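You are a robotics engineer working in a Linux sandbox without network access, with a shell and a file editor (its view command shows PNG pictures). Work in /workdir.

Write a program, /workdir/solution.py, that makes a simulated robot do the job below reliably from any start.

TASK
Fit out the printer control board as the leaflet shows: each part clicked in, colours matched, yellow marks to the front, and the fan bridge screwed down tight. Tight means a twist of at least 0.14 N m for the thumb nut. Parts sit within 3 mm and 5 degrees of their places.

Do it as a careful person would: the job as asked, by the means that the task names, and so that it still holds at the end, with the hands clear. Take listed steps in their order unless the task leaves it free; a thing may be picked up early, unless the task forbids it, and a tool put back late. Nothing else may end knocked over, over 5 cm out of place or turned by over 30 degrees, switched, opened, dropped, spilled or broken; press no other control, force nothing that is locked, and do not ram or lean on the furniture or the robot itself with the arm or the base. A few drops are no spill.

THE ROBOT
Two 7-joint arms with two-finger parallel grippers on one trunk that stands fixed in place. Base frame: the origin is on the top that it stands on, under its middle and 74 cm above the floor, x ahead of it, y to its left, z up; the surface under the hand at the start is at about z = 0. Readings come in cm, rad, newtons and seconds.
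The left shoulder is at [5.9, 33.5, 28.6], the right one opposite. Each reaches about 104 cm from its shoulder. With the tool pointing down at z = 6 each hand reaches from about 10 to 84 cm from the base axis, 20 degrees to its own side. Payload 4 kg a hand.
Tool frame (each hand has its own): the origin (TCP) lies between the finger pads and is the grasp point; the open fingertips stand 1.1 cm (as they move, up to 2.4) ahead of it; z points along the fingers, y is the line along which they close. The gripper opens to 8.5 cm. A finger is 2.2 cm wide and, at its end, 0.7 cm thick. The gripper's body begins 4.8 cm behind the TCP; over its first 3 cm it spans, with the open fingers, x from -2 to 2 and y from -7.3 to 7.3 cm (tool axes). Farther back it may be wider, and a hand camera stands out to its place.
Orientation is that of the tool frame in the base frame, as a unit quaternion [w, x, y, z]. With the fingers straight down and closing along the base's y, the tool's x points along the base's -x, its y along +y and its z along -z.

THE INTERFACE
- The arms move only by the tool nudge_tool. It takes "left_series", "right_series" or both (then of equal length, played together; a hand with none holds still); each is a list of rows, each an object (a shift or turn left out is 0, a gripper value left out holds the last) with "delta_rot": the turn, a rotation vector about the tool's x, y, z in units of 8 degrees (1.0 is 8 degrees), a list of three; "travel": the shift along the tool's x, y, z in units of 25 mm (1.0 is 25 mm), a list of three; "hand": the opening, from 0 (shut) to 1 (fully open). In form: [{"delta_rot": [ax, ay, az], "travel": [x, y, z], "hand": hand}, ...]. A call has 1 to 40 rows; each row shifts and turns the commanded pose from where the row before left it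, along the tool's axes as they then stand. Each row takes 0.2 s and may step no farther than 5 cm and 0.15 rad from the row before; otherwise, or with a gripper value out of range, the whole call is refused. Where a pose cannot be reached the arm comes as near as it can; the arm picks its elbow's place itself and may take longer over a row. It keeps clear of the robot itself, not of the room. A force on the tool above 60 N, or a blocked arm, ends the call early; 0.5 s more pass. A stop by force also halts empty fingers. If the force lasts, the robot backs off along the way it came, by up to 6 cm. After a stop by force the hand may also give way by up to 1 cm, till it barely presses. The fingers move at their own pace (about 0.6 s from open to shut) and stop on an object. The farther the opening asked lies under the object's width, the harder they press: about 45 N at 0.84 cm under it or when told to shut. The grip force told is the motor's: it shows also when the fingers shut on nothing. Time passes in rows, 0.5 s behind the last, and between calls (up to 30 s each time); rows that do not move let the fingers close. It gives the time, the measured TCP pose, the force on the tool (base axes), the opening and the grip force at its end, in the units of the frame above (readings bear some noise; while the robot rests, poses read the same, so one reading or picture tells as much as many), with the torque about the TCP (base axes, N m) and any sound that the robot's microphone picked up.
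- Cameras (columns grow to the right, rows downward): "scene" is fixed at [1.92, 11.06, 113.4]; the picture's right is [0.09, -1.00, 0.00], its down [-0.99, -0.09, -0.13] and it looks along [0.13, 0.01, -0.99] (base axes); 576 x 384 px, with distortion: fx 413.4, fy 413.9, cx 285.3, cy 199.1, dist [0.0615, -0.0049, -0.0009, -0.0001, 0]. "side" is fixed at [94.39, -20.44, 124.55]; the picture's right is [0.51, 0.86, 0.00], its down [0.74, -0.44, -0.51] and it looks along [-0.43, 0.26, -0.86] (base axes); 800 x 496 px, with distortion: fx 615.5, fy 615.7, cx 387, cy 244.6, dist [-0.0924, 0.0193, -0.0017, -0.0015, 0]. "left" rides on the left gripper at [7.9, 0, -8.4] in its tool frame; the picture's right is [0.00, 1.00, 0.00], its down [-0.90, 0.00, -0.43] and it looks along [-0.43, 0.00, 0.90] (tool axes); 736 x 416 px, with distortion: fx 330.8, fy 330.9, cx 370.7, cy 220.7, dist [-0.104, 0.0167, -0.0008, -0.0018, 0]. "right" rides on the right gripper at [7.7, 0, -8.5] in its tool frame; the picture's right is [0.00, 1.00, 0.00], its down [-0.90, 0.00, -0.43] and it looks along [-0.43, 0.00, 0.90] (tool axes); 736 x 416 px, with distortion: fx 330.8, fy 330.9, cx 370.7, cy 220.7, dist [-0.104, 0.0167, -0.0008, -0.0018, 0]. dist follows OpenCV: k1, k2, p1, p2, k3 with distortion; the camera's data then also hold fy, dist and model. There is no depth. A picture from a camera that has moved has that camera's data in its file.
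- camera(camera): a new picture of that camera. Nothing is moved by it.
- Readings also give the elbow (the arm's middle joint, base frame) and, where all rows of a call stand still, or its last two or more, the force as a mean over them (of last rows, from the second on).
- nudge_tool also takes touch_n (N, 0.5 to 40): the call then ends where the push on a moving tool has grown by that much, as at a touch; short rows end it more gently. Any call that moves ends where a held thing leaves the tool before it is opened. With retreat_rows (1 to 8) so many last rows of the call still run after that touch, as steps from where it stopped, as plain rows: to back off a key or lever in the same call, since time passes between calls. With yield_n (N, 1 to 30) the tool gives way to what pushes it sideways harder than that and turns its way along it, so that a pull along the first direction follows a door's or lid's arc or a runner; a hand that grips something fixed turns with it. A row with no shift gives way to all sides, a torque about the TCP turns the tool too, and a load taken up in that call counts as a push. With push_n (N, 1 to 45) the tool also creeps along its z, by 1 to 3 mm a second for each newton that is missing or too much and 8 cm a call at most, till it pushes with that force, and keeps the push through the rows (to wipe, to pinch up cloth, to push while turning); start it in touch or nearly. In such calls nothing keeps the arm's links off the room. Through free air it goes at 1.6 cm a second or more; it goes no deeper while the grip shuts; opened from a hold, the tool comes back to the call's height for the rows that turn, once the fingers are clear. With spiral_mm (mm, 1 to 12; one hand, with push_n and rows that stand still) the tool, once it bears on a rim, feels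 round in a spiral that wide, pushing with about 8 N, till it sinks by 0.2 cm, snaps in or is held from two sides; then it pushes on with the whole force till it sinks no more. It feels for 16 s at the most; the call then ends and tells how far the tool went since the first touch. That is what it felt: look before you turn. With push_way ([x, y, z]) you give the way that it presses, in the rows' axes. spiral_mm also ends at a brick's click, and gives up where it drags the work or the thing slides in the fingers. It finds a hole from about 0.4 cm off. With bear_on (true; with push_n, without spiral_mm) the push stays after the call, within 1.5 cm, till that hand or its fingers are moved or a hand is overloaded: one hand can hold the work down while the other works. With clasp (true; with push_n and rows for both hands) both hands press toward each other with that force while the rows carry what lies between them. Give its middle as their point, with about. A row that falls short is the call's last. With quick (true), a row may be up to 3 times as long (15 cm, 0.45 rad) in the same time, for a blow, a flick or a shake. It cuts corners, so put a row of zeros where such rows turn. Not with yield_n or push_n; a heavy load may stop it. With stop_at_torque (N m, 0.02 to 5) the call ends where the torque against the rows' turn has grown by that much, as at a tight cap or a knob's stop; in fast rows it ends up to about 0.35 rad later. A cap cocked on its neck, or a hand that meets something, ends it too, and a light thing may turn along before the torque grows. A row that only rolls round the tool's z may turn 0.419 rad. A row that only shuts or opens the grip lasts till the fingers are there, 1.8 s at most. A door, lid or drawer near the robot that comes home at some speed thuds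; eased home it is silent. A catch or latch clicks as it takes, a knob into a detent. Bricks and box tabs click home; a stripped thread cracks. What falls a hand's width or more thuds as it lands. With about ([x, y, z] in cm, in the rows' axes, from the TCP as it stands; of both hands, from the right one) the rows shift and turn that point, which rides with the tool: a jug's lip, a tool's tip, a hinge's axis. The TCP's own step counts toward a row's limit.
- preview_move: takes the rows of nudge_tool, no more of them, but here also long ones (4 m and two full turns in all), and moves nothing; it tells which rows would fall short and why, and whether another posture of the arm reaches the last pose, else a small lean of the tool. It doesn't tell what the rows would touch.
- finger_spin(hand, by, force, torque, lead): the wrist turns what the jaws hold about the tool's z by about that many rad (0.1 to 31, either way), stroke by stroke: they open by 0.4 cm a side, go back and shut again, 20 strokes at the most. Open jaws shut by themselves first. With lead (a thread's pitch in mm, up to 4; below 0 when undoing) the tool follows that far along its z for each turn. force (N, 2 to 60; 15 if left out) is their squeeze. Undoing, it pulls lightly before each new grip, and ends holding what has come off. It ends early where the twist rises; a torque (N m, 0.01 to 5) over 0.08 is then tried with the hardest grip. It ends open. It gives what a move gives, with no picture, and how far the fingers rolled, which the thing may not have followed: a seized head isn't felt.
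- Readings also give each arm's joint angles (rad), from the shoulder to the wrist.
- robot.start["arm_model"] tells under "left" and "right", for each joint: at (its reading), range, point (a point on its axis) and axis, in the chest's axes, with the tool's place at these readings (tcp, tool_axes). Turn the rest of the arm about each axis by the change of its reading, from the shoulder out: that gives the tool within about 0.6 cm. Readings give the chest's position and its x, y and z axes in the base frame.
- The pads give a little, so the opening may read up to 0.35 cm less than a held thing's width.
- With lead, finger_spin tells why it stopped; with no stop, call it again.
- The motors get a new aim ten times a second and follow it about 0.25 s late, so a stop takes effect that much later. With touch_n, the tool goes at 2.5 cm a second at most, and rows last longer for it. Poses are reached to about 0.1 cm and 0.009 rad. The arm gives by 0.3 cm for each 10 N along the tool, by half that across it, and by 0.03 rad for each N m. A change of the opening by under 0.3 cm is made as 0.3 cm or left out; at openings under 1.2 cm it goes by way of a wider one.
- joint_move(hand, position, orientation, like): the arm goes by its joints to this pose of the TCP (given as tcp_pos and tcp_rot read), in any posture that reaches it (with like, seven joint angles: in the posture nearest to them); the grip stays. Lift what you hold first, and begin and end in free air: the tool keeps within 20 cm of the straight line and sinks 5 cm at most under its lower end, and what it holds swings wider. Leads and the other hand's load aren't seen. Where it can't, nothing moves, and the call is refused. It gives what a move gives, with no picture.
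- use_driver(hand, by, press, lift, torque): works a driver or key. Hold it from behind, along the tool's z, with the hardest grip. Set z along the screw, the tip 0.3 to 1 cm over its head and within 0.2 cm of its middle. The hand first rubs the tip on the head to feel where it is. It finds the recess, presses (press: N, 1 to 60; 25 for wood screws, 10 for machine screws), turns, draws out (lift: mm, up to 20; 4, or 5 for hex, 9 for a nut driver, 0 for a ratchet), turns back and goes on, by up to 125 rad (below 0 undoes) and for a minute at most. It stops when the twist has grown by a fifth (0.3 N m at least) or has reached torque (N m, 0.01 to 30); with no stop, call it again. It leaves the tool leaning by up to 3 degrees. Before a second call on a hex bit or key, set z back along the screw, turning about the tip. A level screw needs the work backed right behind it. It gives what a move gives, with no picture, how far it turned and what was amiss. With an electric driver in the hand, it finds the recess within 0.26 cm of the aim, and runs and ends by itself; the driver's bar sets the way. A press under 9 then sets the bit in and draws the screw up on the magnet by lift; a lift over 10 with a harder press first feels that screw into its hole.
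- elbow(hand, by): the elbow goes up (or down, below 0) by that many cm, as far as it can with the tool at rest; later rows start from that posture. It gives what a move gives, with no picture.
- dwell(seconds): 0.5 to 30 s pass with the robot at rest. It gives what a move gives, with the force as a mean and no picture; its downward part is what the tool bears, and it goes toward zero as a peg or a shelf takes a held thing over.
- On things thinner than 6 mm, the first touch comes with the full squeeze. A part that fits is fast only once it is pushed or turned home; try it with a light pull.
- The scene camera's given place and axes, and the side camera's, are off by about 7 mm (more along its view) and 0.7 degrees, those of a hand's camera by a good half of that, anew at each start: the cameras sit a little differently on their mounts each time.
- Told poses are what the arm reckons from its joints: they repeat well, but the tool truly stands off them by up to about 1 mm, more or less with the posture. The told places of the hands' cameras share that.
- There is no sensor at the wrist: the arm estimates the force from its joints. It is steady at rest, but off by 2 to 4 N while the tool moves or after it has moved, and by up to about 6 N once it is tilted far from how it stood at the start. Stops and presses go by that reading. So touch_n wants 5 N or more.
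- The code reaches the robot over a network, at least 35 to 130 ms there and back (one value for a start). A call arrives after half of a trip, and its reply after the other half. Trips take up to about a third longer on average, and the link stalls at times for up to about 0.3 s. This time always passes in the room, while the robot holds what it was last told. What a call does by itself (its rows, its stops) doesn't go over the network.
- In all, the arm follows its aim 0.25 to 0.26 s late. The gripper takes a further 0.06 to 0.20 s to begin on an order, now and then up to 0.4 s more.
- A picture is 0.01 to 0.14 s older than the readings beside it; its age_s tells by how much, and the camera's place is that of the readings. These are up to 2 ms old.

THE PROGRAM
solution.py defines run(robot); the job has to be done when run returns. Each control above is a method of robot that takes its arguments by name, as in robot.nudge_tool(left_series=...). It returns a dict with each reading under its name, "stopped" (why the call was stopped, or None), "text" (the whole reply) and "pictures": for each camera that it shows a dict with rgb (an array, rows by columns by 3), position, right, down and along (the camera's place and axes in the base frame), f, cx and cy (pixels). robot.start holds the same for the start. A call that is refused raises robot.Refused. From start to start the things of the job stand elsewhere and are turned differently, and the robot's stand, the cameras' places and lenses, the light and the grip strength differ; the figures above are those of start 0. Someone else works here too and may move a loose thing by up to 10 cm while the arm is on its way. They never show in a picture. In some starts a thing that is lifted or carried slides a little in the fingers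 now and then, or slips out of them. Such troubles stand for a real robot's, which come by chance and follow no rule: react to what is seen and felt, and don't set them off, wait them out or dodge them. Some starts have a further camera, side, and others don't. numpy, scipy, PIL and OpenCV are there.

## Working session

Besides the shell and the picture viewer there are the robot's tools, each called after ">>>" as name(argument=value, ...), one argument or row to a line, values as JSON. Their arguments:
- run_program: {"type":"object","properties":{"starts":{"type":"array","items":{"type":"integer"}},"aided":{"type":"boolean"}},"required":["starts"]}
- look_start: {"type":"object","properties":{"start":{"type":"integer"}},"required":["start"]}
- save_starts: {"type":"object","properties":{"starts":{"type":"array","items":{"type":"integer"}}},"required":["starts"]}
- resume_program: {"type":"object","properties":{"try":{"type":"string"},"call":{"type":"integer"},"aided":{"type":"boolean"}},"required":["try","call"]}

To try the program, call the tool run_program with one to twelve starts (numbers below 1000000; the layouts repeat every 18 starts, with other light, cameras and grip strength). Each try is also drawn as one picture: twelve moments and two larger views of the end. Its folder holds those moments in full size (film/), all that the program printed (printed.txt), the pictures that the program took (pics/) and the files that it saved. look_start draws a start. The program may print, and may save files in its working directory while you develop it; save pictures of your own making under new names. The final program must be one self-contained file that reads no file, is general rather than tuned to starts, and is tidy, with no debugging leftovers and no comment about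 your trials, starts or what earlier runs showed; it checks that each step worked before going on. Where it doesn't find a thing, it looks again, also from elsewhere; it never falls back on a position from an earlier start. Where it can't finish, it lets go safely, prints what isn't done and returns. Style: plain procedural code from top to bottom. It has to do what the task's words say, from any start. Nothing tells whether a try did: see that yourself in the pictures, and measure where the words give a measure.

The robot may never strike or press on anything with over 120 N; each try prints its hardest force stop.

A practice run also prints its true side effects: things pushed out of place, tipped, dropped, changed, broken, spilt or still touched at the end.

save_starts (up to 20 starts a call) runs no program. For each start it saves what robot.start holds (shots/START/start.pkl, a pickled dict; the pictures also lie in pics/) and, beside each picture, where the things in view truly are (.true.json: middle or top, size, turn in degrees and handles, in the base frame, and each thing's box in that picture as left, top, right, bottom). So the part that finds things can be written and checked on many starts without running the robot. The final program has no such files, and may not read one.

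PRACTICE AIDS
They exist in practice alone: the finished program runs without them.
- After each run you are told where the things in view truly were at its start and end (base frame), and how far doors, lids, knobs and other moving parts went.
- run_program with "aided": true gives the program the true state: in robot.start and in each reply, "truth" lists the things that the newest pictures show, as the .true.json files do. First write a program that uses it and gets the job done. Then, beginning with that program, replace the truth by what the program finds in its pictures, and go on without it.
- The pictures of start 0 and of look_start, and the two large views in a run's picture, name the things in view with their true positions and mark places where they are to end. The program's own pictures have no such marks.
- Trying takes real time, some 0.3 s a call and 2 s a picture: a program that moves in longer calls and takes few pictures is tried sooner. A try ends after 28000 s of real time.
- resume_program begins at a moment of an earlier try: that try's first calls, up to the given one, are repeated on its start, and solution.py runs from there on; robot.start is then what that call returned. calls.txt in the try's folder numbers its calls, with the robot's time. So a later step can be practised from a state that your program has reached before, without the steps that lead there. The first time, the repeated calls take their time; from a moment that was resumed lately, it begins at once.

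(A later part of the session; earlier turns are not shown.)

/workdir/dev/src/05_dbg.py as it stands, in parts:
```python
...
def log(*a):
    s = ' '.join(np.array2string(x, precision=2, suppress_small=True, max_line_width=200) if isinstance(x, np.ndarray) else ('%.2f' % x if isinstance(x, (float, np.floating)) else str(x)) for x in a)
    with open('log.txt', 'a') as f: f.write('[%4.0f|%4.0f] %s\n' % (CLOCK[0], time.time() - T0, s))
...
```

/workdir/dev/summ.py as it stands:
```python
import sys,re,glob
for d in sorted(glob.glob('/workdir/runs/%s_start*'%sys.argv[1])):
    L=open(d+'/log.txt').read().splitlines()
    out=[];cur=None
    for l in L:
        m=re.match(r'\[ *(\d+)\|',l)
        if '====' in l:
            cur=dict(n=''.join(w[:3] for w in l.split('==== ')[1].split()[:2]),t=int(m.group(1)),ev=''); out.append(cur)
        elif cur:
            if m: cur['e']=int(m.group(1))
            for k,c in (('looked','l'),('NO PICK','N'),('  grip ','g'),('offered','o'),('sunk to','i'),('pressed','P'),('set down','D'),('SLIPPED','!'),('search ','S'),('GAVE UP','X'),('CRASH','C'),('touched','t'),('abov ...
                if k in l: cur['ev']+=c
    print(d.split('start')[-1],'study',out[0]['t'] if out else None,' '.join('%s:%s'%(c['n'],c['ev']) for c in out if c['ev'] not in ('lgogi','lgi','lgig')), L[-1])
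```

```bash
cd /workdir/dev; python3 summ.py 028 | cut -c1-900; head -70 ../runs/028_start158/log.txt | cut -c1-220
```

```text
155 study 83 purste:lgogiP redste:lgogiP bluste:lgogiP whiste:lgogiP rel:lgogiP promod:lgiP redfus:lgDlgogiP blufus:lgogiP orater:lgogiP greter:lgoogiP lefthu:rlgig [1631|1835] cpu 258.42
156 study 84 purste:lgoogiP redste:lgogiP bluste:rlgogiP whiste:rlgogiP rel:lgogiP promod:lgDlgiP redfus:lgogiP blufus:lgDlgogiP orater:lgogiDlgiP greter:ltlgoogiP [1799|2179] cpu 291.72
157 study 166 purste:lgDlgogiP redste:lgogiP bluste:lNlgDlgogiP whiste:lgogiP rel:lgDlgiP promod:lgDlgiP redfus:llSlgDlgogiP blufus:SSSSSSX orater:lgogiP greter:lgoogiP rigthu:rlgig [2358|2690] cpu 364.45
158 study 85 purste:lgog!SlgrrrDlgDlgDlgDlgDllgDlgDlgDlgDlgDlgDlgDlgDlg!SlgDlgXD redste:lNlNlNlNSlNlNlNlNSlNlNlNlNSlNlNlNlNSSlNlNlNlNSlNlNlNlNX bluste:lgDlgDlgDlgDlgDlgDlgDlgDlgDlgDlgDlgDlgDlgDlgDlgDlgDlgDX whiste:lgDlgDlrgDlgDlSSlgDlgDlgDlgDlSSrlgDlgDlgDlgDlgDlgDrlgDX rel:lgDlgDlgDlgDlgDlgDlgDlrrgDlgDlgDlgDlgDlgDlgDlgDlgDlgDlgDX promod:lgDlgDlgDlgDlgDlgDlgDlgDlgDlgDlgDlgDlgDlgDlgDlgDlgDlgDX redfus:lg!SSlNlNlNlNSlNlNlNlNSlNlNrrlNlNSSlNlNlNlNX blufus:lgDlgDlgDlgDlgDlgDlgDlgDlgDlgDlgDlgDlgDlgDlgDlgDlgDlgDX orater:rlgogriP greter:rrlgDlgDlgDlgDlgDlgDlgDlgDlgDlgDlgDlgDlgDrlgDlgDlgDlgDlgDX lefspa:lgDlgDlgDlgDlgDlgDlgDlg!SlgDlgDlgDlgDlgDlgDlgDlgDlgDlgDX [7769|8251] cpu 2030.73
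159 study 85 purste:lgogiP redste:lgogiP bluste:lg!SlgogiP whiste:lgoogiP rel:lgogiP promod:lgiPlgiP redfus:lgogiP blufus:lgogiP orater:lgogiP greter:lgogiP rigthu:lg!Slgig [1696|1953] cpu 273.57
160 study 82 purste:lgogiP redste:lgogiP bluste:rlgogiP whiste:lgogiP rel:lgDlgiP promod:rlgiP redfus:lgDlgogiP blufus:lgDlgogiP orater:rlgDlgogiP greter:lgogiP rigthu:llSlgig [1709|1996] cpu 299.41
161 study 86 purste:lgogiP redste:lgogiP bluste:lgogiP whiste:lgogiP rel:rlrg!SlgooogiP promod:lgiP redfus:lgDlgogiP blufus:lgogiP orater:lgogiP greter:lgDlgoogiP [1910|2244] cpu 349.48
162 study 89 purste:lgogiP redste:lgogiP bluste:lgogiP whiste:lgogiP rel:lgogiP promod:lgiP redfus:lgogiP blufus:lgogiP orater:lgogiP greter:lgoogiP rigspa:rlgi [1616|1859] cpu 244.41
163 study 85 purste:lgogiP redste:lgogiP bluste:rlNrlgogiP whiste:lgogiP rel:lgDlgiP promod:lgDlgiP redfus:lgDlgog!SlgDlgog!SlgDlgogiP blufus:lgDlgog!SrlNrlNrlNrlNSrlNrlNrlNlNSrlNrlNrlNlSSlgDlgDlgDlgogiP orater:lgogiP greter:rlgoogiP fanbri:lgDlgDlgDlgDlgDlgDlgDlgDlgDlgDlgDlgDlgDlgDlgDlg!SlgDlg!SX [2737|3084] cpu 610.84
[  40|  63] board [100, 496, -162, -108]
[  40|  67] clutter [[32, -25, 69, 17, 29], [12, -20, 29, -4, 5], [2, -14, 21, 5, 13], [-3, -11, 0, -8, 5]]
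[  40|  73]       level fits [([47.0, 4.0], 0.17), ([47.0, 4.0], 0.17), ([46.0, 4.0], 0.16), ([49.0, -29.0], 0.03), ([49.0, -30.0], 0.04), ([49.0, -30.0], 0.04)]
[  85| 179] calibrate 13 14 8 [-0.06 -0.22  0.45  0.01  0.   -0.    0.63  0.43 -0.44 -0.   -0.01 -0.01 -0.28  0.14  0.   -0.    0.    0.02] [0.04 0.07 0.04 0.02 0.05 0.02 0.12 0.1  0.09 0.12 0.05 0.09 0.07] [0.6, 0.7, 0.
[  85| 193]       level fits [([47.0, 4.0], 0.54), ([47.0, 4.0], 0.51), ([46.0, 3.0], 0.37), ([1.0, -8.0], 0.18), ([1.0, -8.0], 0.18), ([0.0, -9.0], 0.18)]
[  85| 198] leaflet 0.54 [47.17  4.23 -0.  ]
[  85| 213]       level fits [([12.0, -4.0], 0.39), ([2.0, 35.0], 0.02), ([1.0, -35.0], 0.0), ([12.0, -4.0], 0.56), ([2.0, 36.0], 0.01), ([1.0, -36.0], 0.02)]
[  85| 213] holder 0.56 [12.22 -3.81 -0.  ]
[  85| 247]       level fits [([21.0, -13.0], 0.02), ([21.0, -12.0], 0.12), ([21.0, -11.0], 0.02)]
[  85| 247] rest True 0.12 [ 20.81 -12.29  -0.  ]
[  85| 247] bridge 3.28 0.78 [ 20.73 -12.28   1.42]
[  85| 435]    candidate processor module 14.61 [52.67 32.18  0.65] 
[  85| 435]    candidate green terminal block 13.90 [10.55  2.74  0.98] 
[  85| 435]    candidate relay 11.56 [34.79 29.83  0.79] 
[  85| 435]    candidate orange terminal block 10.02 [ 25.91 -25.27   0.7 ] 
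[  85| 435]    candidate left thumb nut 8.00 [-0.98 -9.84  0.66] 
[  85| 435]    candidate left spacer 7.48 [ 8.56 20.14  1.71] 
[  85| 435]    candidate blue stepper driver 7.43 [51.18 56.24  0.71] 
[  85| 435]    candidate left spacer 7.41 [ -2.35 -18.64   1.71] 
[  85| 435]    candidate red stepper driver 6.69 [50.69 21.11  0.71] 
[  85| 435]    candidate white stepper driver 6.42 [43.87 46.97  0.71] 
[  85| 435]    candidate blue fuse 5.89 [ 33.44 -22.72   0.21] 
[  85| 435]    candidate red fuse 5.70 [19.61 -2.39  0.79] 
[  85| 435]    candidate left thumb nut 5.04 [14.14  6.86  1.07] 
[  85| 435]    candidate purple stepper driver 4.72 [59.17 29.22  1.15] 
[  85| 437] clutter []
[  85| 437] saved studied calls 0
[  85| 437] ==== purple stepper driver
[ 119| 464]    looked left 2 [59.6  29.07  0.71] tilt 103.09 colours 2.49 edges 0.77
[ 119| 468]    pick plan left value 6.57 hold 0.55 bite 1.39 direct 0.00 pass 2.66 w 2.04 3.14 lean 13.00 jaw [-0. -1. -0.] way [-1.  0.  0.] 8
[ 130| 477]    before grip [-0.07 -0.01 -0.  ] 2.49 0.86
[ 138| 481]    grip left 2.04 for 2.04
[ 140| 486]    in hand [0.14 0.01 0.  ] [ 0.02 -0.1  -0.03] colours 2.40 edges 0.68 [4.13 3.13 2.44]
[ 140| 488]    hand-over plan bite [0.73 0.67 0.67] w [1.2  0.92 0.92] [5.7  5.32 5.32] 25 [44.   26.3   6.54] tip z [0.   0.25 0.95] jaw [ 0. -1.  0.]
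[ 152| 509]    offered [-0.15 -0.03  0.07] [ 0.03  0.89 -0.45] colours 2.16 edges 0.59 [5.38 4.65 2.29 1.92 2.69]
[ 162| 517]    grip right 1.20 for 1.20
[ 165| 522]    in hand [ 0.09 -0.    0.  ] [-0.01  0.07  0.02] colours 1.58 edges 0.96 [3.71 3.01 2.06]
[ 172| 530]    board seen [-0.09 -0.05  0.04] [-0.    0.   -0.01] 0.79
[ 174| 532]    reply {'stopped': 'stopped in row 7 (right hand): the held thing left the tool; the commanded pose is now the measured one'}
[ 174| 532]    SLIPPED Slipped()
[ 174| 532]    search purple stepper driver [41.76 17.73  0.  ]
[ 182| 547]    candidate purple stepper driver 2.06 [38.98 20.02  2.44] 
[ 192| 567]    looked left 2 [39.04 20.16  2.75] tilt 180.00 colours 1.51 edges 0.79
[ 192| 573]    pick plan left value 6.99 hold 0.92 bite 0.43 direct -0.00 pass 2.66 w 1.34 2.44 lean 0.00 jaw [-1.  0. -0.] way [0. 0. 1.] 8
[ 207| 583]    before grip [ 0.23 -0.06 -0.  ] 1.25 0.49
[ 214| 587]    grip left 1.36 for 1.34
[ 217| 592]    in hand [ 0.03 -0.    0.  ] [ 0.03 -0.03 -0.04] colours 1.55 edges 0.32 [2.74 2.08 1.89]
[ 217| 598]    hand-over plan bite [0.91 0.91 0.91] w [1.2  1.2  0.92] [5.7  5.7  5.68] 25 [42.65 25.87 19.04] tip z [0.   0.25 0.77] jaw [ 0. -1.  0.]
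[ 240| 614]    reply {'stopped': 'stopped in row 32 (right hand): the arm was blocked (forearm on something outside); the commanded pose is now the measured one', 'hardest press of base, trunk or arm so far': '59 N', 'st
[ 242| 616]    reply {'hardest press of base, trunk or arm so far': '59 N', 'stops so far': 1}
[ 244| 617]    reply {'hardest press of base, trunk or arm so far': '59 N', 'stops so far': 1}
[ 245| 618]    reply {'hardest press of base, trunk or arm so far': '59 N', 'stops so far': 1}
[ 250| 621]    reply {'stopped': 'stopped in row 18 (right hand): the arm was blocked (upper arm on something outside); the commanded pose is now the measured one', 'hardest press of base, trunk or arm so far': '62 N', '
[ 253| 623]    reply {'hardest press of base, trunk or arm so far': '62 N', 'stops so far': 2}
[ 254| 625]    reply {'hardest press of base, trunk or arm so far': '62 N', 'stops so far': 2}
[ 255| 625]    reply {'hardest press of base, trunk or arm so far': '62 N', 'stops so far': 2}
[ 255| 625]       no route right False [ 4.   -5.69]
[ 257| 627]    reply {'hardest press of base, trunk or arm so far': '62 N', 'stops so far': 2}
[ 257| 628]    reply {'hardest press of base, trunk or arm so far': '62 N', 'stops so far': 2}
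[ 257| 628]       no route right False [ 4.   -5.69]
[ 259| 629]    reply {'hardest press of base, trunk or arm so far': '62 N', 'stops so far': 2}
[ 260| 630]    reply {'hardest press of base, trunk or arm so far': '62 N', 'stops so far': 2}
[ 260| 630]       no route right False [ 4.   -5.69]
[ 264| 635]    reply {'hardest press of base, trunk or arm so far': '62 N', 'stops so far': 2}
[ 273| 642]    reply {'hardest press of base, trunk or arm so far': '62 N', 'stops so far': 2}
[ 276| 645]    reply {'hardest press of base, trunk or arm so far': '62 N', 'stops so far': 2}
[ 276| 645]    set down [38.02  0.91  1.2 ]
[ 277| 646]    reply {'hardest press of base, trunk or arm so far': '62 N', 'stops so far': 2}
[ 279| 647]    reply {'hardest press of base, trunk or arm so far': '62 N', 'stops so far': 2}
[ 282| 649]    reply {'hardest press of base, trunk or arm so far': '62 N', 'stops so far': 2}
```

```bash
cd /workdir/runs; for s in 155 156 157 158 159 160 161 162 163; do python3 - <<E
import os,time
d='028_start$s'
print(d, time.strftime('%H:%M:%S',time.gmtime(os.path.getmtime(d+'/studied.pkl'))), time.strftime('%H:%M:%S',time.gmtime(os.path.getmtime(d+'/log.txt'))), open(d+'/log.txt').read().splitlines()[-1])
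E
done; ls 028_start158 028_start158/film; grep -v "reply {'hardest" 028_start158/log.txt | sed -n 45,90p | cut -c1-260; awk '$2>200 && $2<260' 028_start158/calls.txt | head -5; head -3 028_start158/calls.txt
```

```text
028_start155 02:13:14 02:37:27 [1631|1835] cpu 258.42
028_start156 02:14:19 02:43:11 [1799|2179] cpu 291.72
028_start157 02:15:36 02:51:42 [2358|2690] cpu 364.45
028_start158 02:14:28 04:24:42 [7769|8251] cpu 2030.73
028_start159 02:14:31 02:40:02 [1696|1953] cpu 273.57
028_start160 02:14:24 02:40:27 [1709|1996] cpu 299.41
028_start161 02:14:20 02:44:15 [1910|2244] cpu 349.48
028_start162 02:14:32 02:38:10 [1616|1859] cpu 244.41
028_start163 02:14:27 02:58:36 [2737|3084] cpu 610.84
028_start158:
after_0.pkl
after_1.pkl
after_2.pkl
after_3.pkl
after_4.pkl
after_5.pkl
after_6.pkl
after_7.pkl
after_8.pkl
after_9.pkl
calls.txt
dump.pkl
film
film.png
log.txt
pics
printed.txt
solution.py
studied.pkl

028_start158/film:
00_0s.png
01_150s.png
02_328s.png
03_784s.png
04_1381s.png
05_1914s.png
06_2897s.png
07_3751s.png
08_4614s.png
09_5682s.png
10_6632s.png
11_7769s.png
[ 207| 583]    before grip [ 0.23 -0.06 -0.  ] 1.25 0.49
[ 214| 587]    grip left 1.36 for 1.34
[ 217| 592]    in hand [ 0.03 -0.    0.  ] [ 0.03 -0.03 -0.04] colours 1.55 edges 0.32 [2.74 2.08 1.89]
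[ 217| 598]    hand-over plan bite [0.91 0.91 0.91] w [1.2  1.2  0.92] [5.7  5.7  5.68] 25 [42.65 25.87 19.04] tip z [0.   0.25 0.77] jaw [ 0. -1.  0.]
[ 240| 614]    reply {'stopped': 'stopped in row 32 (right hand): the arm was blocked (forearm on something outside); the commanded pose is now the measured one', 'hardest press of base, trunk or arm so far': '59 N', 'stops so far': 1}
[ 250| 621]    reply {'stopped': 'stopped in row 18 (right hand): the arm was blocked (upper arm on something outside); the commanded pose is now the measured one', 'hardest press of base, trunk or arm so far': '62 N', 'stops so far': 2}
[ 255| 625]       no route right False [ 4.   -5.69]
[ 257| 628]       no route right False [ 4.   -5.69]
[ 260| 630]       no route right False [ 4.   -5.69]
[ 276| 645]    set down [38.02  0.91  1.2 ]
[ 283| 660]    looked left 2 [37.9   0.84  1.15] tilt 180.00 colours 1.79 edges 0.69
[ 283| 667]    pick plan right value 2.49 hold 0.87 bite 0.86 direct -0.00 pass 1.86 w 1.52 2.62 lean 0.00 jaw [1. 0. 0.] way [0. 0. 1.] 8
[ 302| 679]    before grip [ 0.11  0.1  -0.  ] 1.90 0.48
[ 307| 682]    grip right 1.52 for 1.52
[ 309| 686]    in hand [ 0.12 -0.    0.  ] [-0.   -0.05 -0.01] colours 1.73 edges 0.14 [2.63 1.84 1.91]
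[ 309| 687]    hand-over plan bite [] w [] [] 0
[ 315| 691]    set down [37.94  0.97  1.14]
[ 328| 708]    looked right 2 [37.79  1.09  1.15] tilt 180.00 colours 1.62 edges 0.83
[ 328| 716]    pick plan right value 0.65 hold 0.87 bite 0.86 direct -0.00 pass 1.86 w 1.52 2.62 lean 0.00 jaw [-1.  0.  0.] way [0. 0. 1.] 8
[ 342| 724]    before grip [ 0.11 -0.08  0.  ] 1.92 0.35
[ 348| 728]    grip right 1.52 for 1.52
[ 351| 733]    in hand [0.1 0.  0. ] [-0.01 -0.08  0.01] colours 1.56 edges 0.10 [2.41 1.72 1.82]
[ 351| 733]    hand-over plan bite [] w [] [] 0
[ 357| 737]    set down [37.97  0.99  1.16]
[ 368| 753]    looked right 2 [37.82  1.09  1.15] tilt 180.00 colours 1.43 edges 0.83
[ 368| 758]    pick plan left value -1.28 hold 0.87 bite 0.86 direct -0.00 pass 1.86 w 1.52 2.62 lean 0.00 jaw [-1.  0.  0.] way [0. 0. 1.] 8
[ 383| 768]    before grip [ 0.17 -0.21  0.  ] 1.90 0.31
[ 391| 773]    grip left 1.52 for 1.52
[ 393| 778]    in hand [0.17 0.   0.  ] [-0.01 -0.07 -0.01] colours 1.44 edges 0.16 [2.38 1.78 1.71]
[ 393| 779]    hand-over plan bite [] w [] [] 0
[ 399| 783]    set down [38.01  1.02  1.17]
[ 413| 804]    looked right 2 [37.87  1.12  1.15] tilt 180.00 colours 1.35 edges 0.76
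[ 413| 809]    pick plan right value -2.36 hold 0.87 bite 0.86 direct -0.00 pass 1.86 w 1.52 2.62 lean 0.00 jaw [-1.  0.  0.] way [0. 0. 1.] 8
[ 427| 819]    before grip [ 0.06 -0.06  0.  ] 1.94 0.47
[ 435| 824]    grip right 1.52 for 1.52
[ 437| 828]    in hand [0.09 0.   0.  ] [-0.04 -0.09  0.01] colours 1.66 edges 0.16 [2.6  1.93 1.86]
[ 437| 828]    hand-over plan bite [] w [] [] 0
[ 443| 833]    set down [37.9   1.08  1.13]
[ 463| 857]    looked left 2 [37.67  1.12  1.15] tilt 180.00 colours 1.88 edges 0.72
[ 463| 866]    pick plan left value -5.10 hold 0.87 bite 0.86 direct -0.00 pass 2.16 w 1.52 2.62 lean 0.00 jaw [-1.  0. -0.] way [0. 0. 1.] 8
[ 477| 874]    before grip [-0.08  0.24 -0.  ] 1.34 0.12
[ 494| 897]    looked right 2 [37.75  1.17  1.15] tilt 180.00 colours 1.37 edges 0.78
[ 494| 901]    pick plan right value -4.24 hold 0.60 bite 0.89 direct -0.00 pass 2.02 w 2.04 3.14 lean 13.00 jaw [0. 1. 0.] way [0.22 0.   0.97] 8
[ 506| 908]    before grip [0.07 0.   0.  ] 1.80 0.67
[ 513| 913]    grip right 2.04 for 2.04
[ 516| 918]    in hand [0.14 0.   0.  ] [ 0.01  0.03 -0.02] colours 1.21 edges 0.35 [2.45 0.95 1.65]
112 201.8 s nudge_tool
113 202.1 s preview_move
114 206.9 s nudge_tool
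115 207.0 s preview_move
116 207.1 s camera
1 1.6 s preview_move
2 3.2 s nudge_tool
3 3.5 s preview_move
```

View /workdir/runs/028_start158/film.png

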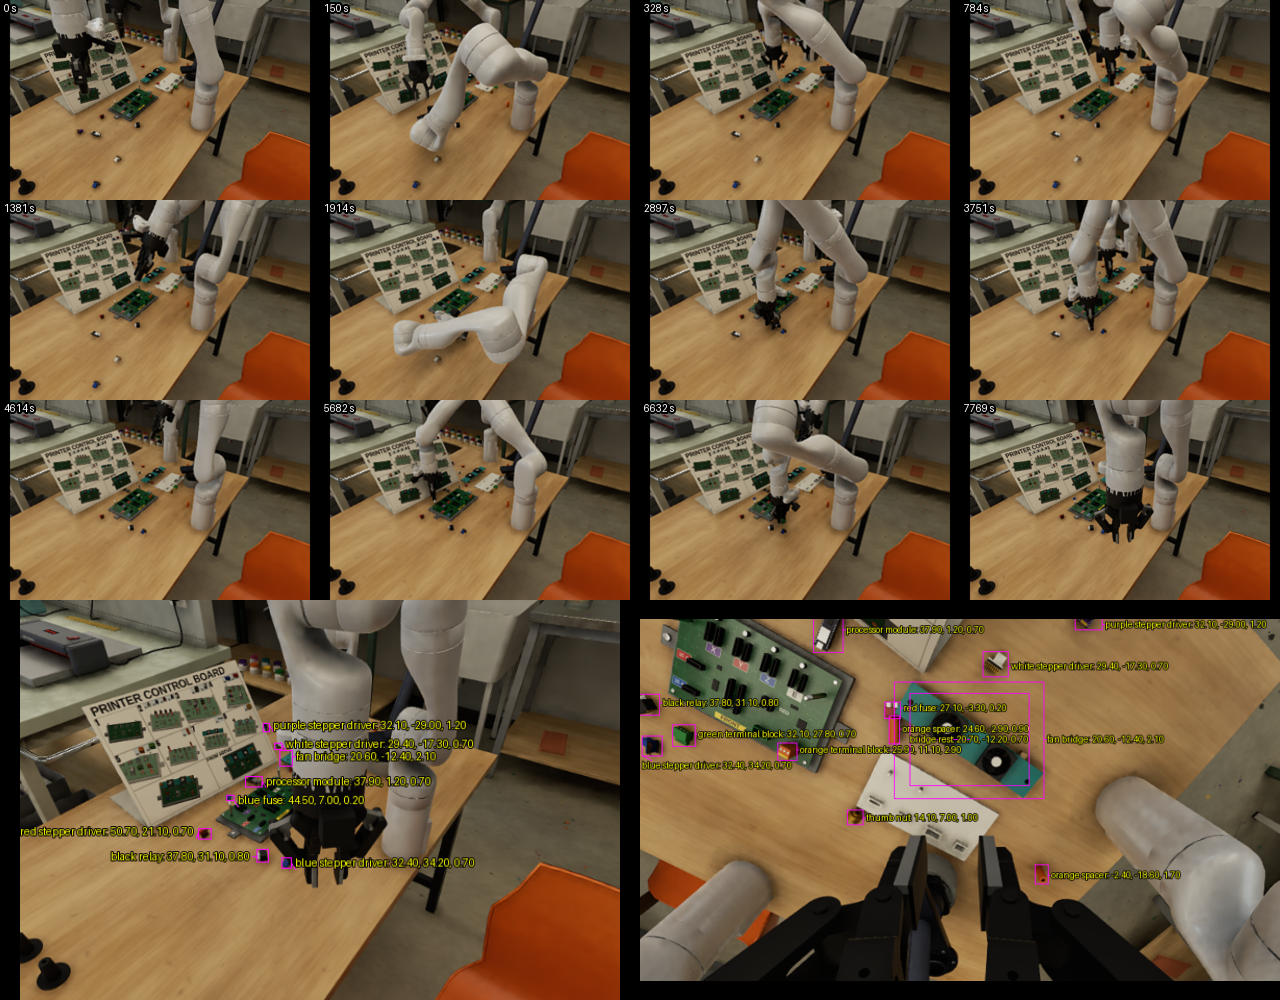

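```bash
cd /workdir/dev; awk '$2>215 && $2<256' ../runs/028_start158/calls.txt; cat t_util.py | head -40; cat > /tmp/t1.py <<'E'
def run(robot):
    s=robot.start
    print({k:v for k,v in s.items() if k not in ('pictures','arm_model','text')})
    for c in ('scene','side','left','right'):
        try: robot.camera(camera=c)
        except Exception as e: print(e)
E
cp /tmp/t1.py /workdir/solution.py
```

```text
122 216.8 s nudge_tool
123 216.9 s camera
124 221.8 s preview_move
125 230.5 s nudge_tool
126 231.7 s nudge_tool
127 232.1 s preview_move
128 239.8 s nudge_tool
129 242.4 s nudge_tool
130 242.8 s preview_move
131 244.0 s nudge_tool
132 244.8 s nudge_tool
133 245.1 s preview_move
134 250.0 s nudge_tool
135 252.6 s nudge_tool
136 253.1 s preview_move
137 254.2 s nudge_tool
138 255.0 s nudge_tool
139 255.4 s preview_move
def patch(cell):
    for p,q in zip(cell.parts,make_parts()):
        for k,v in vars(q).items():
            if k in ('thing','turns') or not hasattr(p,k): setattr(p,k,v)
    if not hasattr(cell,'clicks'): cell.clicks=0
    cell.furniture["board"]=BOARD,cell.board
def nut_truth(cell,hand):
    take_view(cell,hand)
    return [(t['centre'],t['yaw'],t['tilt']) for t in cell.truth if 'nut' in t['name'] and t['centre'][2]>4]
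```

>>> resume_program(
  try="028_start158",
  call=128,
)

```text
start 158: the program ran to its end; ended at 240 s after 4 calls; force stops 0; side effects: cb purple driver is still touched; picture: runs/029_start158/film.png
truly, at the start (base frame, cm): orange spacer middle [8.6, 20.2, 1.7], turned 6.0 degrees; orange spacer middle [-2.4, -18.6, 1.7], turned -42.0 degrees; fan bridge middle [20.7, -12.2, 2.1], turned -135.0 degrees; purple stepper driver middle [59.6, 29.2, 0.7], turned -125.0 degrees; red stepper driver middle [50.7, 21.1, 0.7], turned -40.0 degrees; blue stepper driver middle [51.2, 56.2, 0.7], turned 61.0 degrees; white stepper driver middle [43.9, 47.0, 0.7], turned 46.0 degrees; processor module middle [52.7, 32.2, 0.7], turned 52.0 degrees; black relay middle [34.8, 29.9, 0.8], turned 1.0 degrees; red fuse middle [19.6, -2.3, 0.8], turned 16.0 degrees; blue fuse middle [33.4, -22.7, 0.2], turned -10.0 degrees; green terminal block middle [10.5, 2.8, 1.0], turned 133.0 degrees; orange terminal block middle [25.9, -25.2, 0.7], turned -106.0 degrees; thumb nut middle [-1.0, -9.8, 0.7], turned 125.0 degrees; thumb nut middle [14.1, 7.0, 1.0], turned 35.0 degrees; leaflet middle [53.1, -3.4, 13.3], turned -142.0 degrees
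truly, at the end (base frame, cm): orange spacer middle [8.6, 20.2, 1.7], turned 6.0 degrees; orange spacer middle [-2.4, -18.6, 1.7], turned -42.0 degrees; fan bridge middle [20.7, -12.2, 2.1], turned -135.0 degrees; purple stepper driver middle [42.3, 25.4, 19.2], turned -32.0 degrees; red stepper driver middle [50.7, 21.1, 0.7], turned -40.0 degrees; blue stepper driver middle [51.2, 56.2, 0.7], turned 61.0 degrees; white stepper driver middle [43.9, 47.0, 0.7], turned 46.0 degrees; processor module middle [52.7, 32.2, 0.7], turned 52.0 degrees; black relay middle [34.8, 29.9, 0.8], turned 1.0 degrees; red fuse middle [19.6, -2.3, 0.8], turned 16.0 degrees; blue fuse middle [33.4, -22.7, 0.2], turned -10.0 degrees; green terminal block middle [10.5, 2.8, 1.0], turned 133.0 degrees; orange terminal block middle [25.9, -25.2, 0.7], turned -106.0 degrees; thumb nut middle [-1.0, -9.8, 0.7], turned 125.0 degrees; thumb nut middle [14.1, 7.0, 1.0], turned 35.0 degrees; leaflet middle [53.0, -3.6, 13.3], turned -142.0 degrees
{'stopped': 'stopped in row 32 (right hand): the arm was blocked (forearm on something outside); the commanded pose is now the measured one', 'clock': 239.8, 'left_tcp_pos': [43.97, 28.03, 19.04], 'left_tcp_rot': [-0.614, -0.331, 0.625, -0.351], 'left_contact_force': [-2.0, -0.3, 2.2], 'left_wrist_torque': [-0.06, 0.01, -0.13], 'left_finger_gap': 1.36, 'left_gripper_force': 41.7, 'left_joint angles': [-0.881, 1.702, -1.433, 1.255, 0.113, 1.742, 1.777], 'left_elbow': [31.69, 65.89, 23.71], 'right_tcp_pos': [54.21, 23.94, 36.18], 'right_tcp_rot': [-0.608, 0.641, 0.06, 0.466], 'right_contact_force': [1.7, 2.2, 1.4], 'right_wrist_torque': [0.01, 0.23, -0.02], 'right_finger_gap': 3.69, 'right_gripper_force': 0.0, 'right_joint angles': [0.063, 1.593, -1.627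, 1.834, 0.182, -0.887, 0.682], 'right_elbow': [48.1, -31.6, 28.31], "right joints allow a turn about the tool's z of": [5.061, -6.283], 'the right forearm leant on something, up to 61 N': '', 'chest position': [-0.01, -0.01, 28.58], 'chest axes': [[1.0, 0.0, 0.0], [0.0, 1.0, 0.0], [0.0, 0.0, 1.0]], 'hardest press of base, trunk or arm so far': '59 N', 'stops so far': 1, 'stopped in row 32 (right hand)': 'the arm was blocked (forearm on something outside); the commanded pose is now the measured one'}
```

```bash
cd /workdir/dev; grep -v "reply {'hardest" ../runs/028_start157/log.txt | sed -n 1,40p | cut -c1-200; grep -A22 "==== blue fuse" ../runs/028_start157/log.txt | cut -c1-200
```

```text
[  38|  58] board [100, 438, 0, -497]
[  38|  60] clutter [[0, -40, 3, -37, 29], [11, -17, 23, -1, 11], [30, -4, 38, 14, 10], [41, 4, 63, 50, 29], [57, 65, 62, 70, 29], [21, 71, 27, 77, 7], [30, 71, 35, 77, 7], [21, 80, 27, 83, 7], [30, 8
[  38|  63]       level fits [([41.0, 29.0], 0.39), ([41.0, 29.0], 0.39), ([41.0, 28.0], 0.28), ([50.0, 27.0], 0.1), ([50.0, 26.0], 0.1), ([50.0, 26.0], 0.12)]
[  85| 144] calibrate 10 13 7 [ 0.19  0.3  -0.02 -0.   -0.01  0.01 -0.18  0.03 -1.63 -0.   -0.    0.    0.   -0.18 -0.   -0.   -0.   -0.01] [0.04 0.06 0.05 0.04 0.02 0.04 0.04 0.1  0.09 0.05] [0.8, 0.
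[  85| 162]       level fits [([41.0, 29.0], 0.66), ([41.0, 29.0], 0.66), ([41.0, 28.0], 0.53), ([10.0, -17.0], 0.22), ([10.0, -17.0], 0.22), ([10.0, -18.0], 0.18)]
[  85| 167] leaflet 0.66 [40.91 29.19 -0.  ]
[  85| 188]       level fits [([17.0, -7.0], 0.53), ([55.0, -46.0], 0.04), ([44.0, 43.0], 0.01), ([17.0, -7.0], 0.67), ([54.0, -46.0], 0.04), ([44.0, 43.0], 0.0)]
[  85| 188] holder 0.67 [17.18 -7.45 -0.  ]
[  85| 254]       level fits [([34.0, 5.0], 0.06), ([34.0, 6.0], 0.06), ([34.0, 8.0], 0.04), ([33.0, -9.0], 0.52), ([33.0, -7.0], 0.41), ([33.0, -7.0], 0.4), ([40.0, -8.0], 0.18), ([40.0, -8.0], 0.18)
[  85| 254] rest False 0.52 [33.26 -9.14  0.  ]
[  85| 254] bridge 2.98 0.84 [34.44  6.39  0.86]
[  85| 452]    candidate green terminal block 8.96 [42.49 -5.78  0.7 ] 
[  85| 452]    candidate purple stepper driver 8.60 [15.29 40.99  0.71] 
[  85| 452]    candidate processor module 7.80 [23.83 40.29  0.65] 
[  85| 452]    candidate relay 7.75 [13.95 27.49  0.79] 
[  85| 452]    candidate orange terminal block 7.72 [26.02  3.65  0.76] 
[  85| 452]    candidate red stepper driver 7.28 [10.54 11.12  0.71] 
[  85| 452]    candidate left spacer 6.56 [  1.91 -11.84   1.71] 
[  85| 452]    candidate white stepper driver 5.89 [29.58 49.69  0.71] 
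[  85| 452]    candidate left spacer 5.02 [ 12.93 -15.69   2.29] 
[  85| 452]    candidate red fuse 5.00 [ 28.68 -25.85   0.21] 
[  85| 452]    candidate left thumb nut 4.75 [ 30.46 -20.25   0.65] 
[  85| 452]    candidate blue stepper driver 3.96 [ 7.87 41.3   0.71] 
[  85| 452]    candidate processor module 1.78 [33.37 82.16  0.64] spare
[  85| 452]    candidate processor module 1.61 [24.84 82.34  0.64] spare
[ 166| 522]    candidate right thumb nut 1.89 [  3.35 -15.45   1.07] 
[ 166| 525] clutter [[57, -44, 60, -41, 7], [23, 71, 27, 77, 7], [30, 71, 36, 77, 7], [23, 80, 27, 83, 7], [30, 80, 36, 83, 5]]
[ 166| 525] saved studied calls 0
[ 166| 525] ==== purple stepper driver
[ 180| 541]    looked left 2 [15.22 41.    0.71] tilt 103.09 colours 3.25 edges 0.79
[ 180| 543]    pick plan left value 3.27 hold 0.51 bite 1.08 direct 0.00 pass 0.00 w 2.04 3.14 lean 55.00 jaw [ 0. -1. -0.] way [-0.74  0.   -0.67] 6
[ 194| 552]    before grip [-0.    0.12 -0.  ] 3.05 0.52
[ 202| 557]    grip left 2.03 for 2.04
[ 204| 560]    in hand [-0.    0.02 -0.  ] [ 0.05 -0.17 -0.04] colours 3.01 edges 0.82 [4.94 4.33 2.91]
[ 204| 561]    hand-over plan bite [] w [] [] 0
[ 232| 584]    set down [ 49.54 -11.37   0.64]
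[ 245| 600]    looked right 2 [ 49.6  -11.47   0.71] tilt 103.09 colours 2.52 edges 0.83
[ 245| 601]    pick plan right value 6.59 hold 0.55 bite 1.39 direct 0.00 pass 2.66 w 2.04 3.14 lean 13.00 jaw [-0. -1. -0.] way [-1.  0.  0.] 8
[ 252| 606]    before grip [-0.02  0.02 -0.  ] 2.70 0.82
[ 258| 610]    grip right 2.03 for 2.04
[ 995|1381] ==== blue fuse
[ 995|1381]    search blue fuse None
[1095|1492]    search blue fuse None
[1186|1598]    search blue fuse None
[1276|1696]    search blue fuse None
[1366|1793]    search blue fuse None
[1454|1889]    search blue fuse None
[1540|1986] GAVE UP blue fuse
[1540|1986] saved after_7 calls 0
[1540|1986] ==== orange terminal block
[1548|1997]    looked left 2 [26.03  3.75  0.75] tilt 90.00 colours 3.07 edges 0.42
[1548|1998]    pick plan left value 5.86 hold 0.65 bite 0.66 direct 0.00 pass 2.66 w 0.60 1.10 lean 0.00 jaw [-0. -1. -0.] way [-1.  0.  0.] 8
[1556|2004]    before grip [ 0.09 -0.05 -0.  ] 2.80 0.08
[1562|2008]    grip left 0.59 for 0.60
[1564|2011]    in hand [-0.03  0.   -0.  ] [ 0.  0. -0.] colours 0.83 edges 0.70 [2.57 1.91 1.87]
[1564|2012]    hand-over plan bite [0.91 0.91 0.91] w [1.4  1.51 1.51] [6.29 5.69 5.69] 25 [27.88 -3.09  5.43] tip z [0.   0.   0.46] jaw [ 0. -1.  0.]
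[1574|2024]    offered [0.04 0.   0.07] [ 0.62 -1.78  0.64] colours 2.16 edges 0.84 [5.92 5.21 1.74 1.73 1.8 ]
[1583|2030]    grip right 1.40 for 1.40
[1587|2034]    in hand [ 0.01 -0.03  0.  ] [-0.18  0.01 -0.01] colours 1.65 edges 0.59 [3.93 3.19 1.99]
[1600|2046]    board seen [-0.13  0.    0.  ] [ 0.   -0.   -0.11] 0.63
[1604|2050]       push 8 {} sank 0.31 [-0.7 -2.2  8.6]
[1604|2050]    gauge -0.10 at [ 5.7  -2.9   0.81]
[1611|2054]       push 7 {} sank 0.86 [1.4 4.2 2.8]
```

```bash
cd /workdir/dev; grep -A24 "==== fan bridge" ../runs/028_start163/log.txt | cut -c1-220; grep -E "clutter|rest|bridge " ../runs/028_start163/log.txt | head -5| cut -c1-200;  grep -A75 "==== blue fuse" ../runs/028_start163/log.txt | grep -v "before grip\|in hand" | cut -c1-180
```

```text
[2184|2555] ==== fan bridge
[2192|2566]    looked right 2 [ 34.6  -11.95   2.1 ] tilt 0.46 colours 3.32 edges 0.91
[2192|2568]    pick plan right value 5.12 hold 0.96 bite 0.86 direct 4.37 pass 0.00 w 4.40 5.50 lean 13.01 jaw [0. 1. 0.] way [ 0.22  0.   -0.98] 8
[2201|2574]    before grip [-0.    0.01 -0.  ] 2.79 0.90
[2206|2577]    grip right 4.41 for 4.40
[2208|2580]    in hand [-0.03 -0.   -0.02] [-0.18  0.27 -0.01] colours 3.83 edges 0.95 [5.96 5.24]
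[2208|2580]    hand-over plan bite [] w [] [] 0
[2214|2584]    reply {'stopped': "stopped in row 12 (right hand): the force on the tool changed by as much as was asked; the commanded pose now lies on the row's line, as far along as the tool got"}
[2215|2585]    set down [ 41.   -10.97   1.65]
[2222|2598]    looked right 2 [ 41.81 -11.12   0.73] tilt 0.20 colours 2.65 edges 0.86
[2222|2600]    pick plan right value 5.16 hold 1.12 bite 0.85 direct 4.83 pass 0.00 w 4.00 5.10 lean 0.20 jaw [0. 1. 0.] way [-0. -0. -1.] 8
[2229|2605]    before grip [0.   0.01 0.  ] 3.01 0.92
[2235|2608]    grip right 3.99 for 4.00
[2238|2612]    in hand [-0.03  0.   -0.  ] [-0.09 -0.01 -0.07] colours 3.69 edges 0.97 [5.84 5.09]
[2238|2612]    hand-over plan bite [] w [] [] 0
[2242|2615]    reply {'stopped': "stopped in row 10 (right hand): the force on the tool changed by as much as was asked; the commanded pose now lies on the row's line, as far along as the tool got"}
[2244|2616]    set down [ 41.   -11.     1.77]
[2251|2626]    looked right 2 [ 41.87 -11.12   0.71] tilt 0.69 colours 3.22 edges 0.90
[2251|2629]    pick plan right value 5.33 hold 1.12 bite 0.85 direct 4.83 pass 0.00 w 4.00 5.10 lean 0.69 jaw [0. 1. 0.] way [-0. -0. -1.] 8
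[2259|2634]    before grip [-0.    0.02  0.  ] 2.99 0.96
[2265|2637]    grip right 3.99 for 4.00
[2267|2640]    in hand [ 0.    0.01 -0.02] [-0.14  0.21 -0.03] colours 3.67 edges 0.97 [5.82 5.11]
[2267|2640]    hand-over plan bite [] w [] [] 0
[2272|2644]    reply {'stopped': "stopped in row 10 (right hand): the force on the tool changed by as much as was asked; the commanded pose now lies on the row's line, as far along as the tool got"}
[2273|2645]    set down [ 40.96 -10.89   1.77]
[  39|  63] clutter [[29, -22, 41, -1, 5], [17, -17, 27, -1, 11], [0, -11, 3, -8, 4], [42, 1, 63, 46, 29], [9, 43, 12, 44, 4], [23, 70, 27, 76, 7], [32, 70, 36, 76, 8], [23, 79, 27, 85, 5], [32, 79, 3
[  85| 248] rest True 0.09 [ 34.6  -11.88   0.  ]
[  85| 248] bridge 3.34 0.89 [ 34.58 -11.9    1.43]
[  85| 436] clutter [[23, 71, 27, 77, 7], [30, 71, 36, 77, 8], [23, 80, 27, 85, 7], [30, 80, 36, 83, 8]]
[2663|3013]    search fan bridge [ 42.19 -13.44   0.  ]
[1102|1438] ==== blue fuse
[1108|1457]    looked right 2 [32.79  1.57  0.21] tilt 86.68 colours 4.32 edges 0.96
[1108|1459]    pick plan right value 3.82 hold 0.58 bite 0.37 direct 0.00 pass -0.00 w 1.91 3.01 lean 0.00 jaw [1. 0. 0.] way [ 0.   -1.   -0.06] 8
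[1123|1468]    grip right 1.89 for 1.91
[1125|1472]    hand-over plan bite [] w [] [] 0
[1131|1478]    set down [38.2   1.26  0.17]
[1138|1496]    looked right 2 [38.22  1.2   0.21] tilt 86.68 colours 3.79 edges 0.95
[1138|1499]    pick plan left value 4.23 hold 0.32 bite 0.31 direct 0.00 pass 2.09 w 1.85 2.95 lean 0.00 jaw [-1. -0. -0.] way [ 0.    1.   -0.06] 8
[1162|1515]    grip left 1.85 for 1.85
[1164|1523]    hand-over plan bite [0.43 0.43 0.49] w [0.51 0.51 1.91] [5.01 5.01 4.27] 25 [39.33  0.23  5.21] tip z [0.   0.   0.85] jaw [ 0. -1.  0.]
[1177|1537]    offered [-0.11  0.04  0.01] [-0.3   0.15 -0.01] colours 1.37 edges 0.83 [3.32 2.58]
[1184|1541]    grip right 0.53 for 0.51
[1199|1558]    board seen [-0.04  0.02  0.03] [0.   0.   0.02] 0.62
[1204|1562]       push 8 {} sank 0.28 [-1.2 -2.4  7.9]
[1204|1562]    gauge -0.09 at [-7.2  -3.1   0.64]
[1209|1566]    SLIPPED Slipped()
[1209|1566]    search blue fuse [21.01 26.21  0.  ]
[1211|1569]    reply {'stopped': 'stopped in row 3 (right hand): the held thing left the tool; the commanded pose is now the measured one'}
[1223|1581]    candidate blue fuse 5.63 [23.28 24.96  1.81] 
[1236|1591]       no route right True [ 1.97 -1.16]
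[1241|1603]    looked right 2 [23.17 24.99  1.81] tilt 86.68 colours 3.85 edges 0.56
[1241|1605]    NO PICK
[1241|1616]    shove plan 16 [(2.4, 'right', [-0.6, 1.0], True)]
[1266|1628]       push 6 {} sank 0.18 [-2.7 -1.8  5.9]
[1267|1630]    shoved to [22.82 25.61  1.81] True
[1278|1643]       no route right True [ 2.38 -1.88]
[1280|1653]    looked right 2 [23.2  25.18  1.81] tilt 86.68 colours 3.76 edges 0.54
[1280|1656]    NO PICK
[1280|1667]    shove plan 15 []
[1295|1674]       no route right True [ 1.98 -1.35]
[1297|1682]    looked right 2 [23.21 25.18  1.81] tilt 86.68 colours 3.72 edges 0.52
[1297|1683]    NO PICK
[1297|1695]    shove plan 15 []
[1312|1703]       no route right True [ 2.14 -1.34]
[1314|1709]    looked right 2 [23.19 25.19  1.81] tilt 86.68 colours 3.77 edges 0.52
[1314|1710]    NO PICK
[1314|1721]    shove plan 15 []
[1314|1721]    search blue fuse None
[1376|1773]    candidate blue fuse 3.38 [23.21 25.26  1.81] 
[1388|1782]       no route right True [ 2.18 -1.39]
[1390|1787]    looked right 2 [23.18 25.17  1.79] tilt 94.92 colours 3.68 edges 0.58
[1390|1788]    NO PICK
[1404|1810]       no route right True [ 2.1  -1.37]
[1405|1817]    looked right 2 [23.2  25.19  1.79] tilt 91.80 colours 3.71 edges 0.58
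[1405|1818]    NO PICK
[1417|1833]       no route right True [ 1.99 -1.36]
[1419|1838]    looked right 2 [23.2  25.19  1.78] tilt 94.72 colours 3.65 edges 0.65
[1419|1839]    NO PICK
[1438|1860]    looked left 2 [23.21 25.1   1.81] tilt 86.68 colours 3.79 edges 0.60
[1438|1861]    NO PICK
[1438|1867]    shove plan 18 [(4.0, 'right', [-1.0, 0.7], True)]
[1463|1882]       push 6 {} sank 0.20 [-2.  -1.   6.8]
[1465|1883]    shoved to [22.27 25.8   1.81] True
[1467|1885]    search blue fuse None
[1511|1931]    candidate blue fuse 2.14 [22.86 25.64  1.81] 
[1523|1939]       no route right True [ 2.36 -1.86]
[1526|1946]    looked right 2 [22.85 25.64  1.81] tilt 86.68 colours 3.96 edges 0.62
[1526|1946]    NO PICK
[1526|1951]    shove plan 90 [(-2.1, 'left', [0.7, 1.0], False), (7.7, 'right', [0.2, -1.2], False)]
[1545|1961]    shoved to [22.99 26.32  1.81] False
[1556|1970]       no route right True [ 2.88 -2.15]
[1560|1977]    looked right 2 [22.91 26.42  1.81] tilt 86.68 colours 3.32 edges 0.65
[1560|1978]    NO PICK
[1560|1985]    shove plan 150 [(8.1, 'left', [-0.1, -1.2], False), (8.8, 'right', [-0.1, -1.2], False)]
[1582|1996]    shoved to [22.85 25.73  1.81] False
[1589|2001]       no route right True [ 2.55 -1.92]
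[1591|2006]    looked right 2 [22.81 26.12  1.6 ] tilt 91.79 colours 3.51 edges 0.73
[1591|2007]    NO PICK
[1591|2020]    shove plan 68 [(12.3, 'right', [-3.0, 9.5], True)]
[1618|2033]       push 6 {} sank 0.01 [-1.  -1.3  6.4]
[1623|2036]    shoved to [19.85 35.55  1.6 ] True
```

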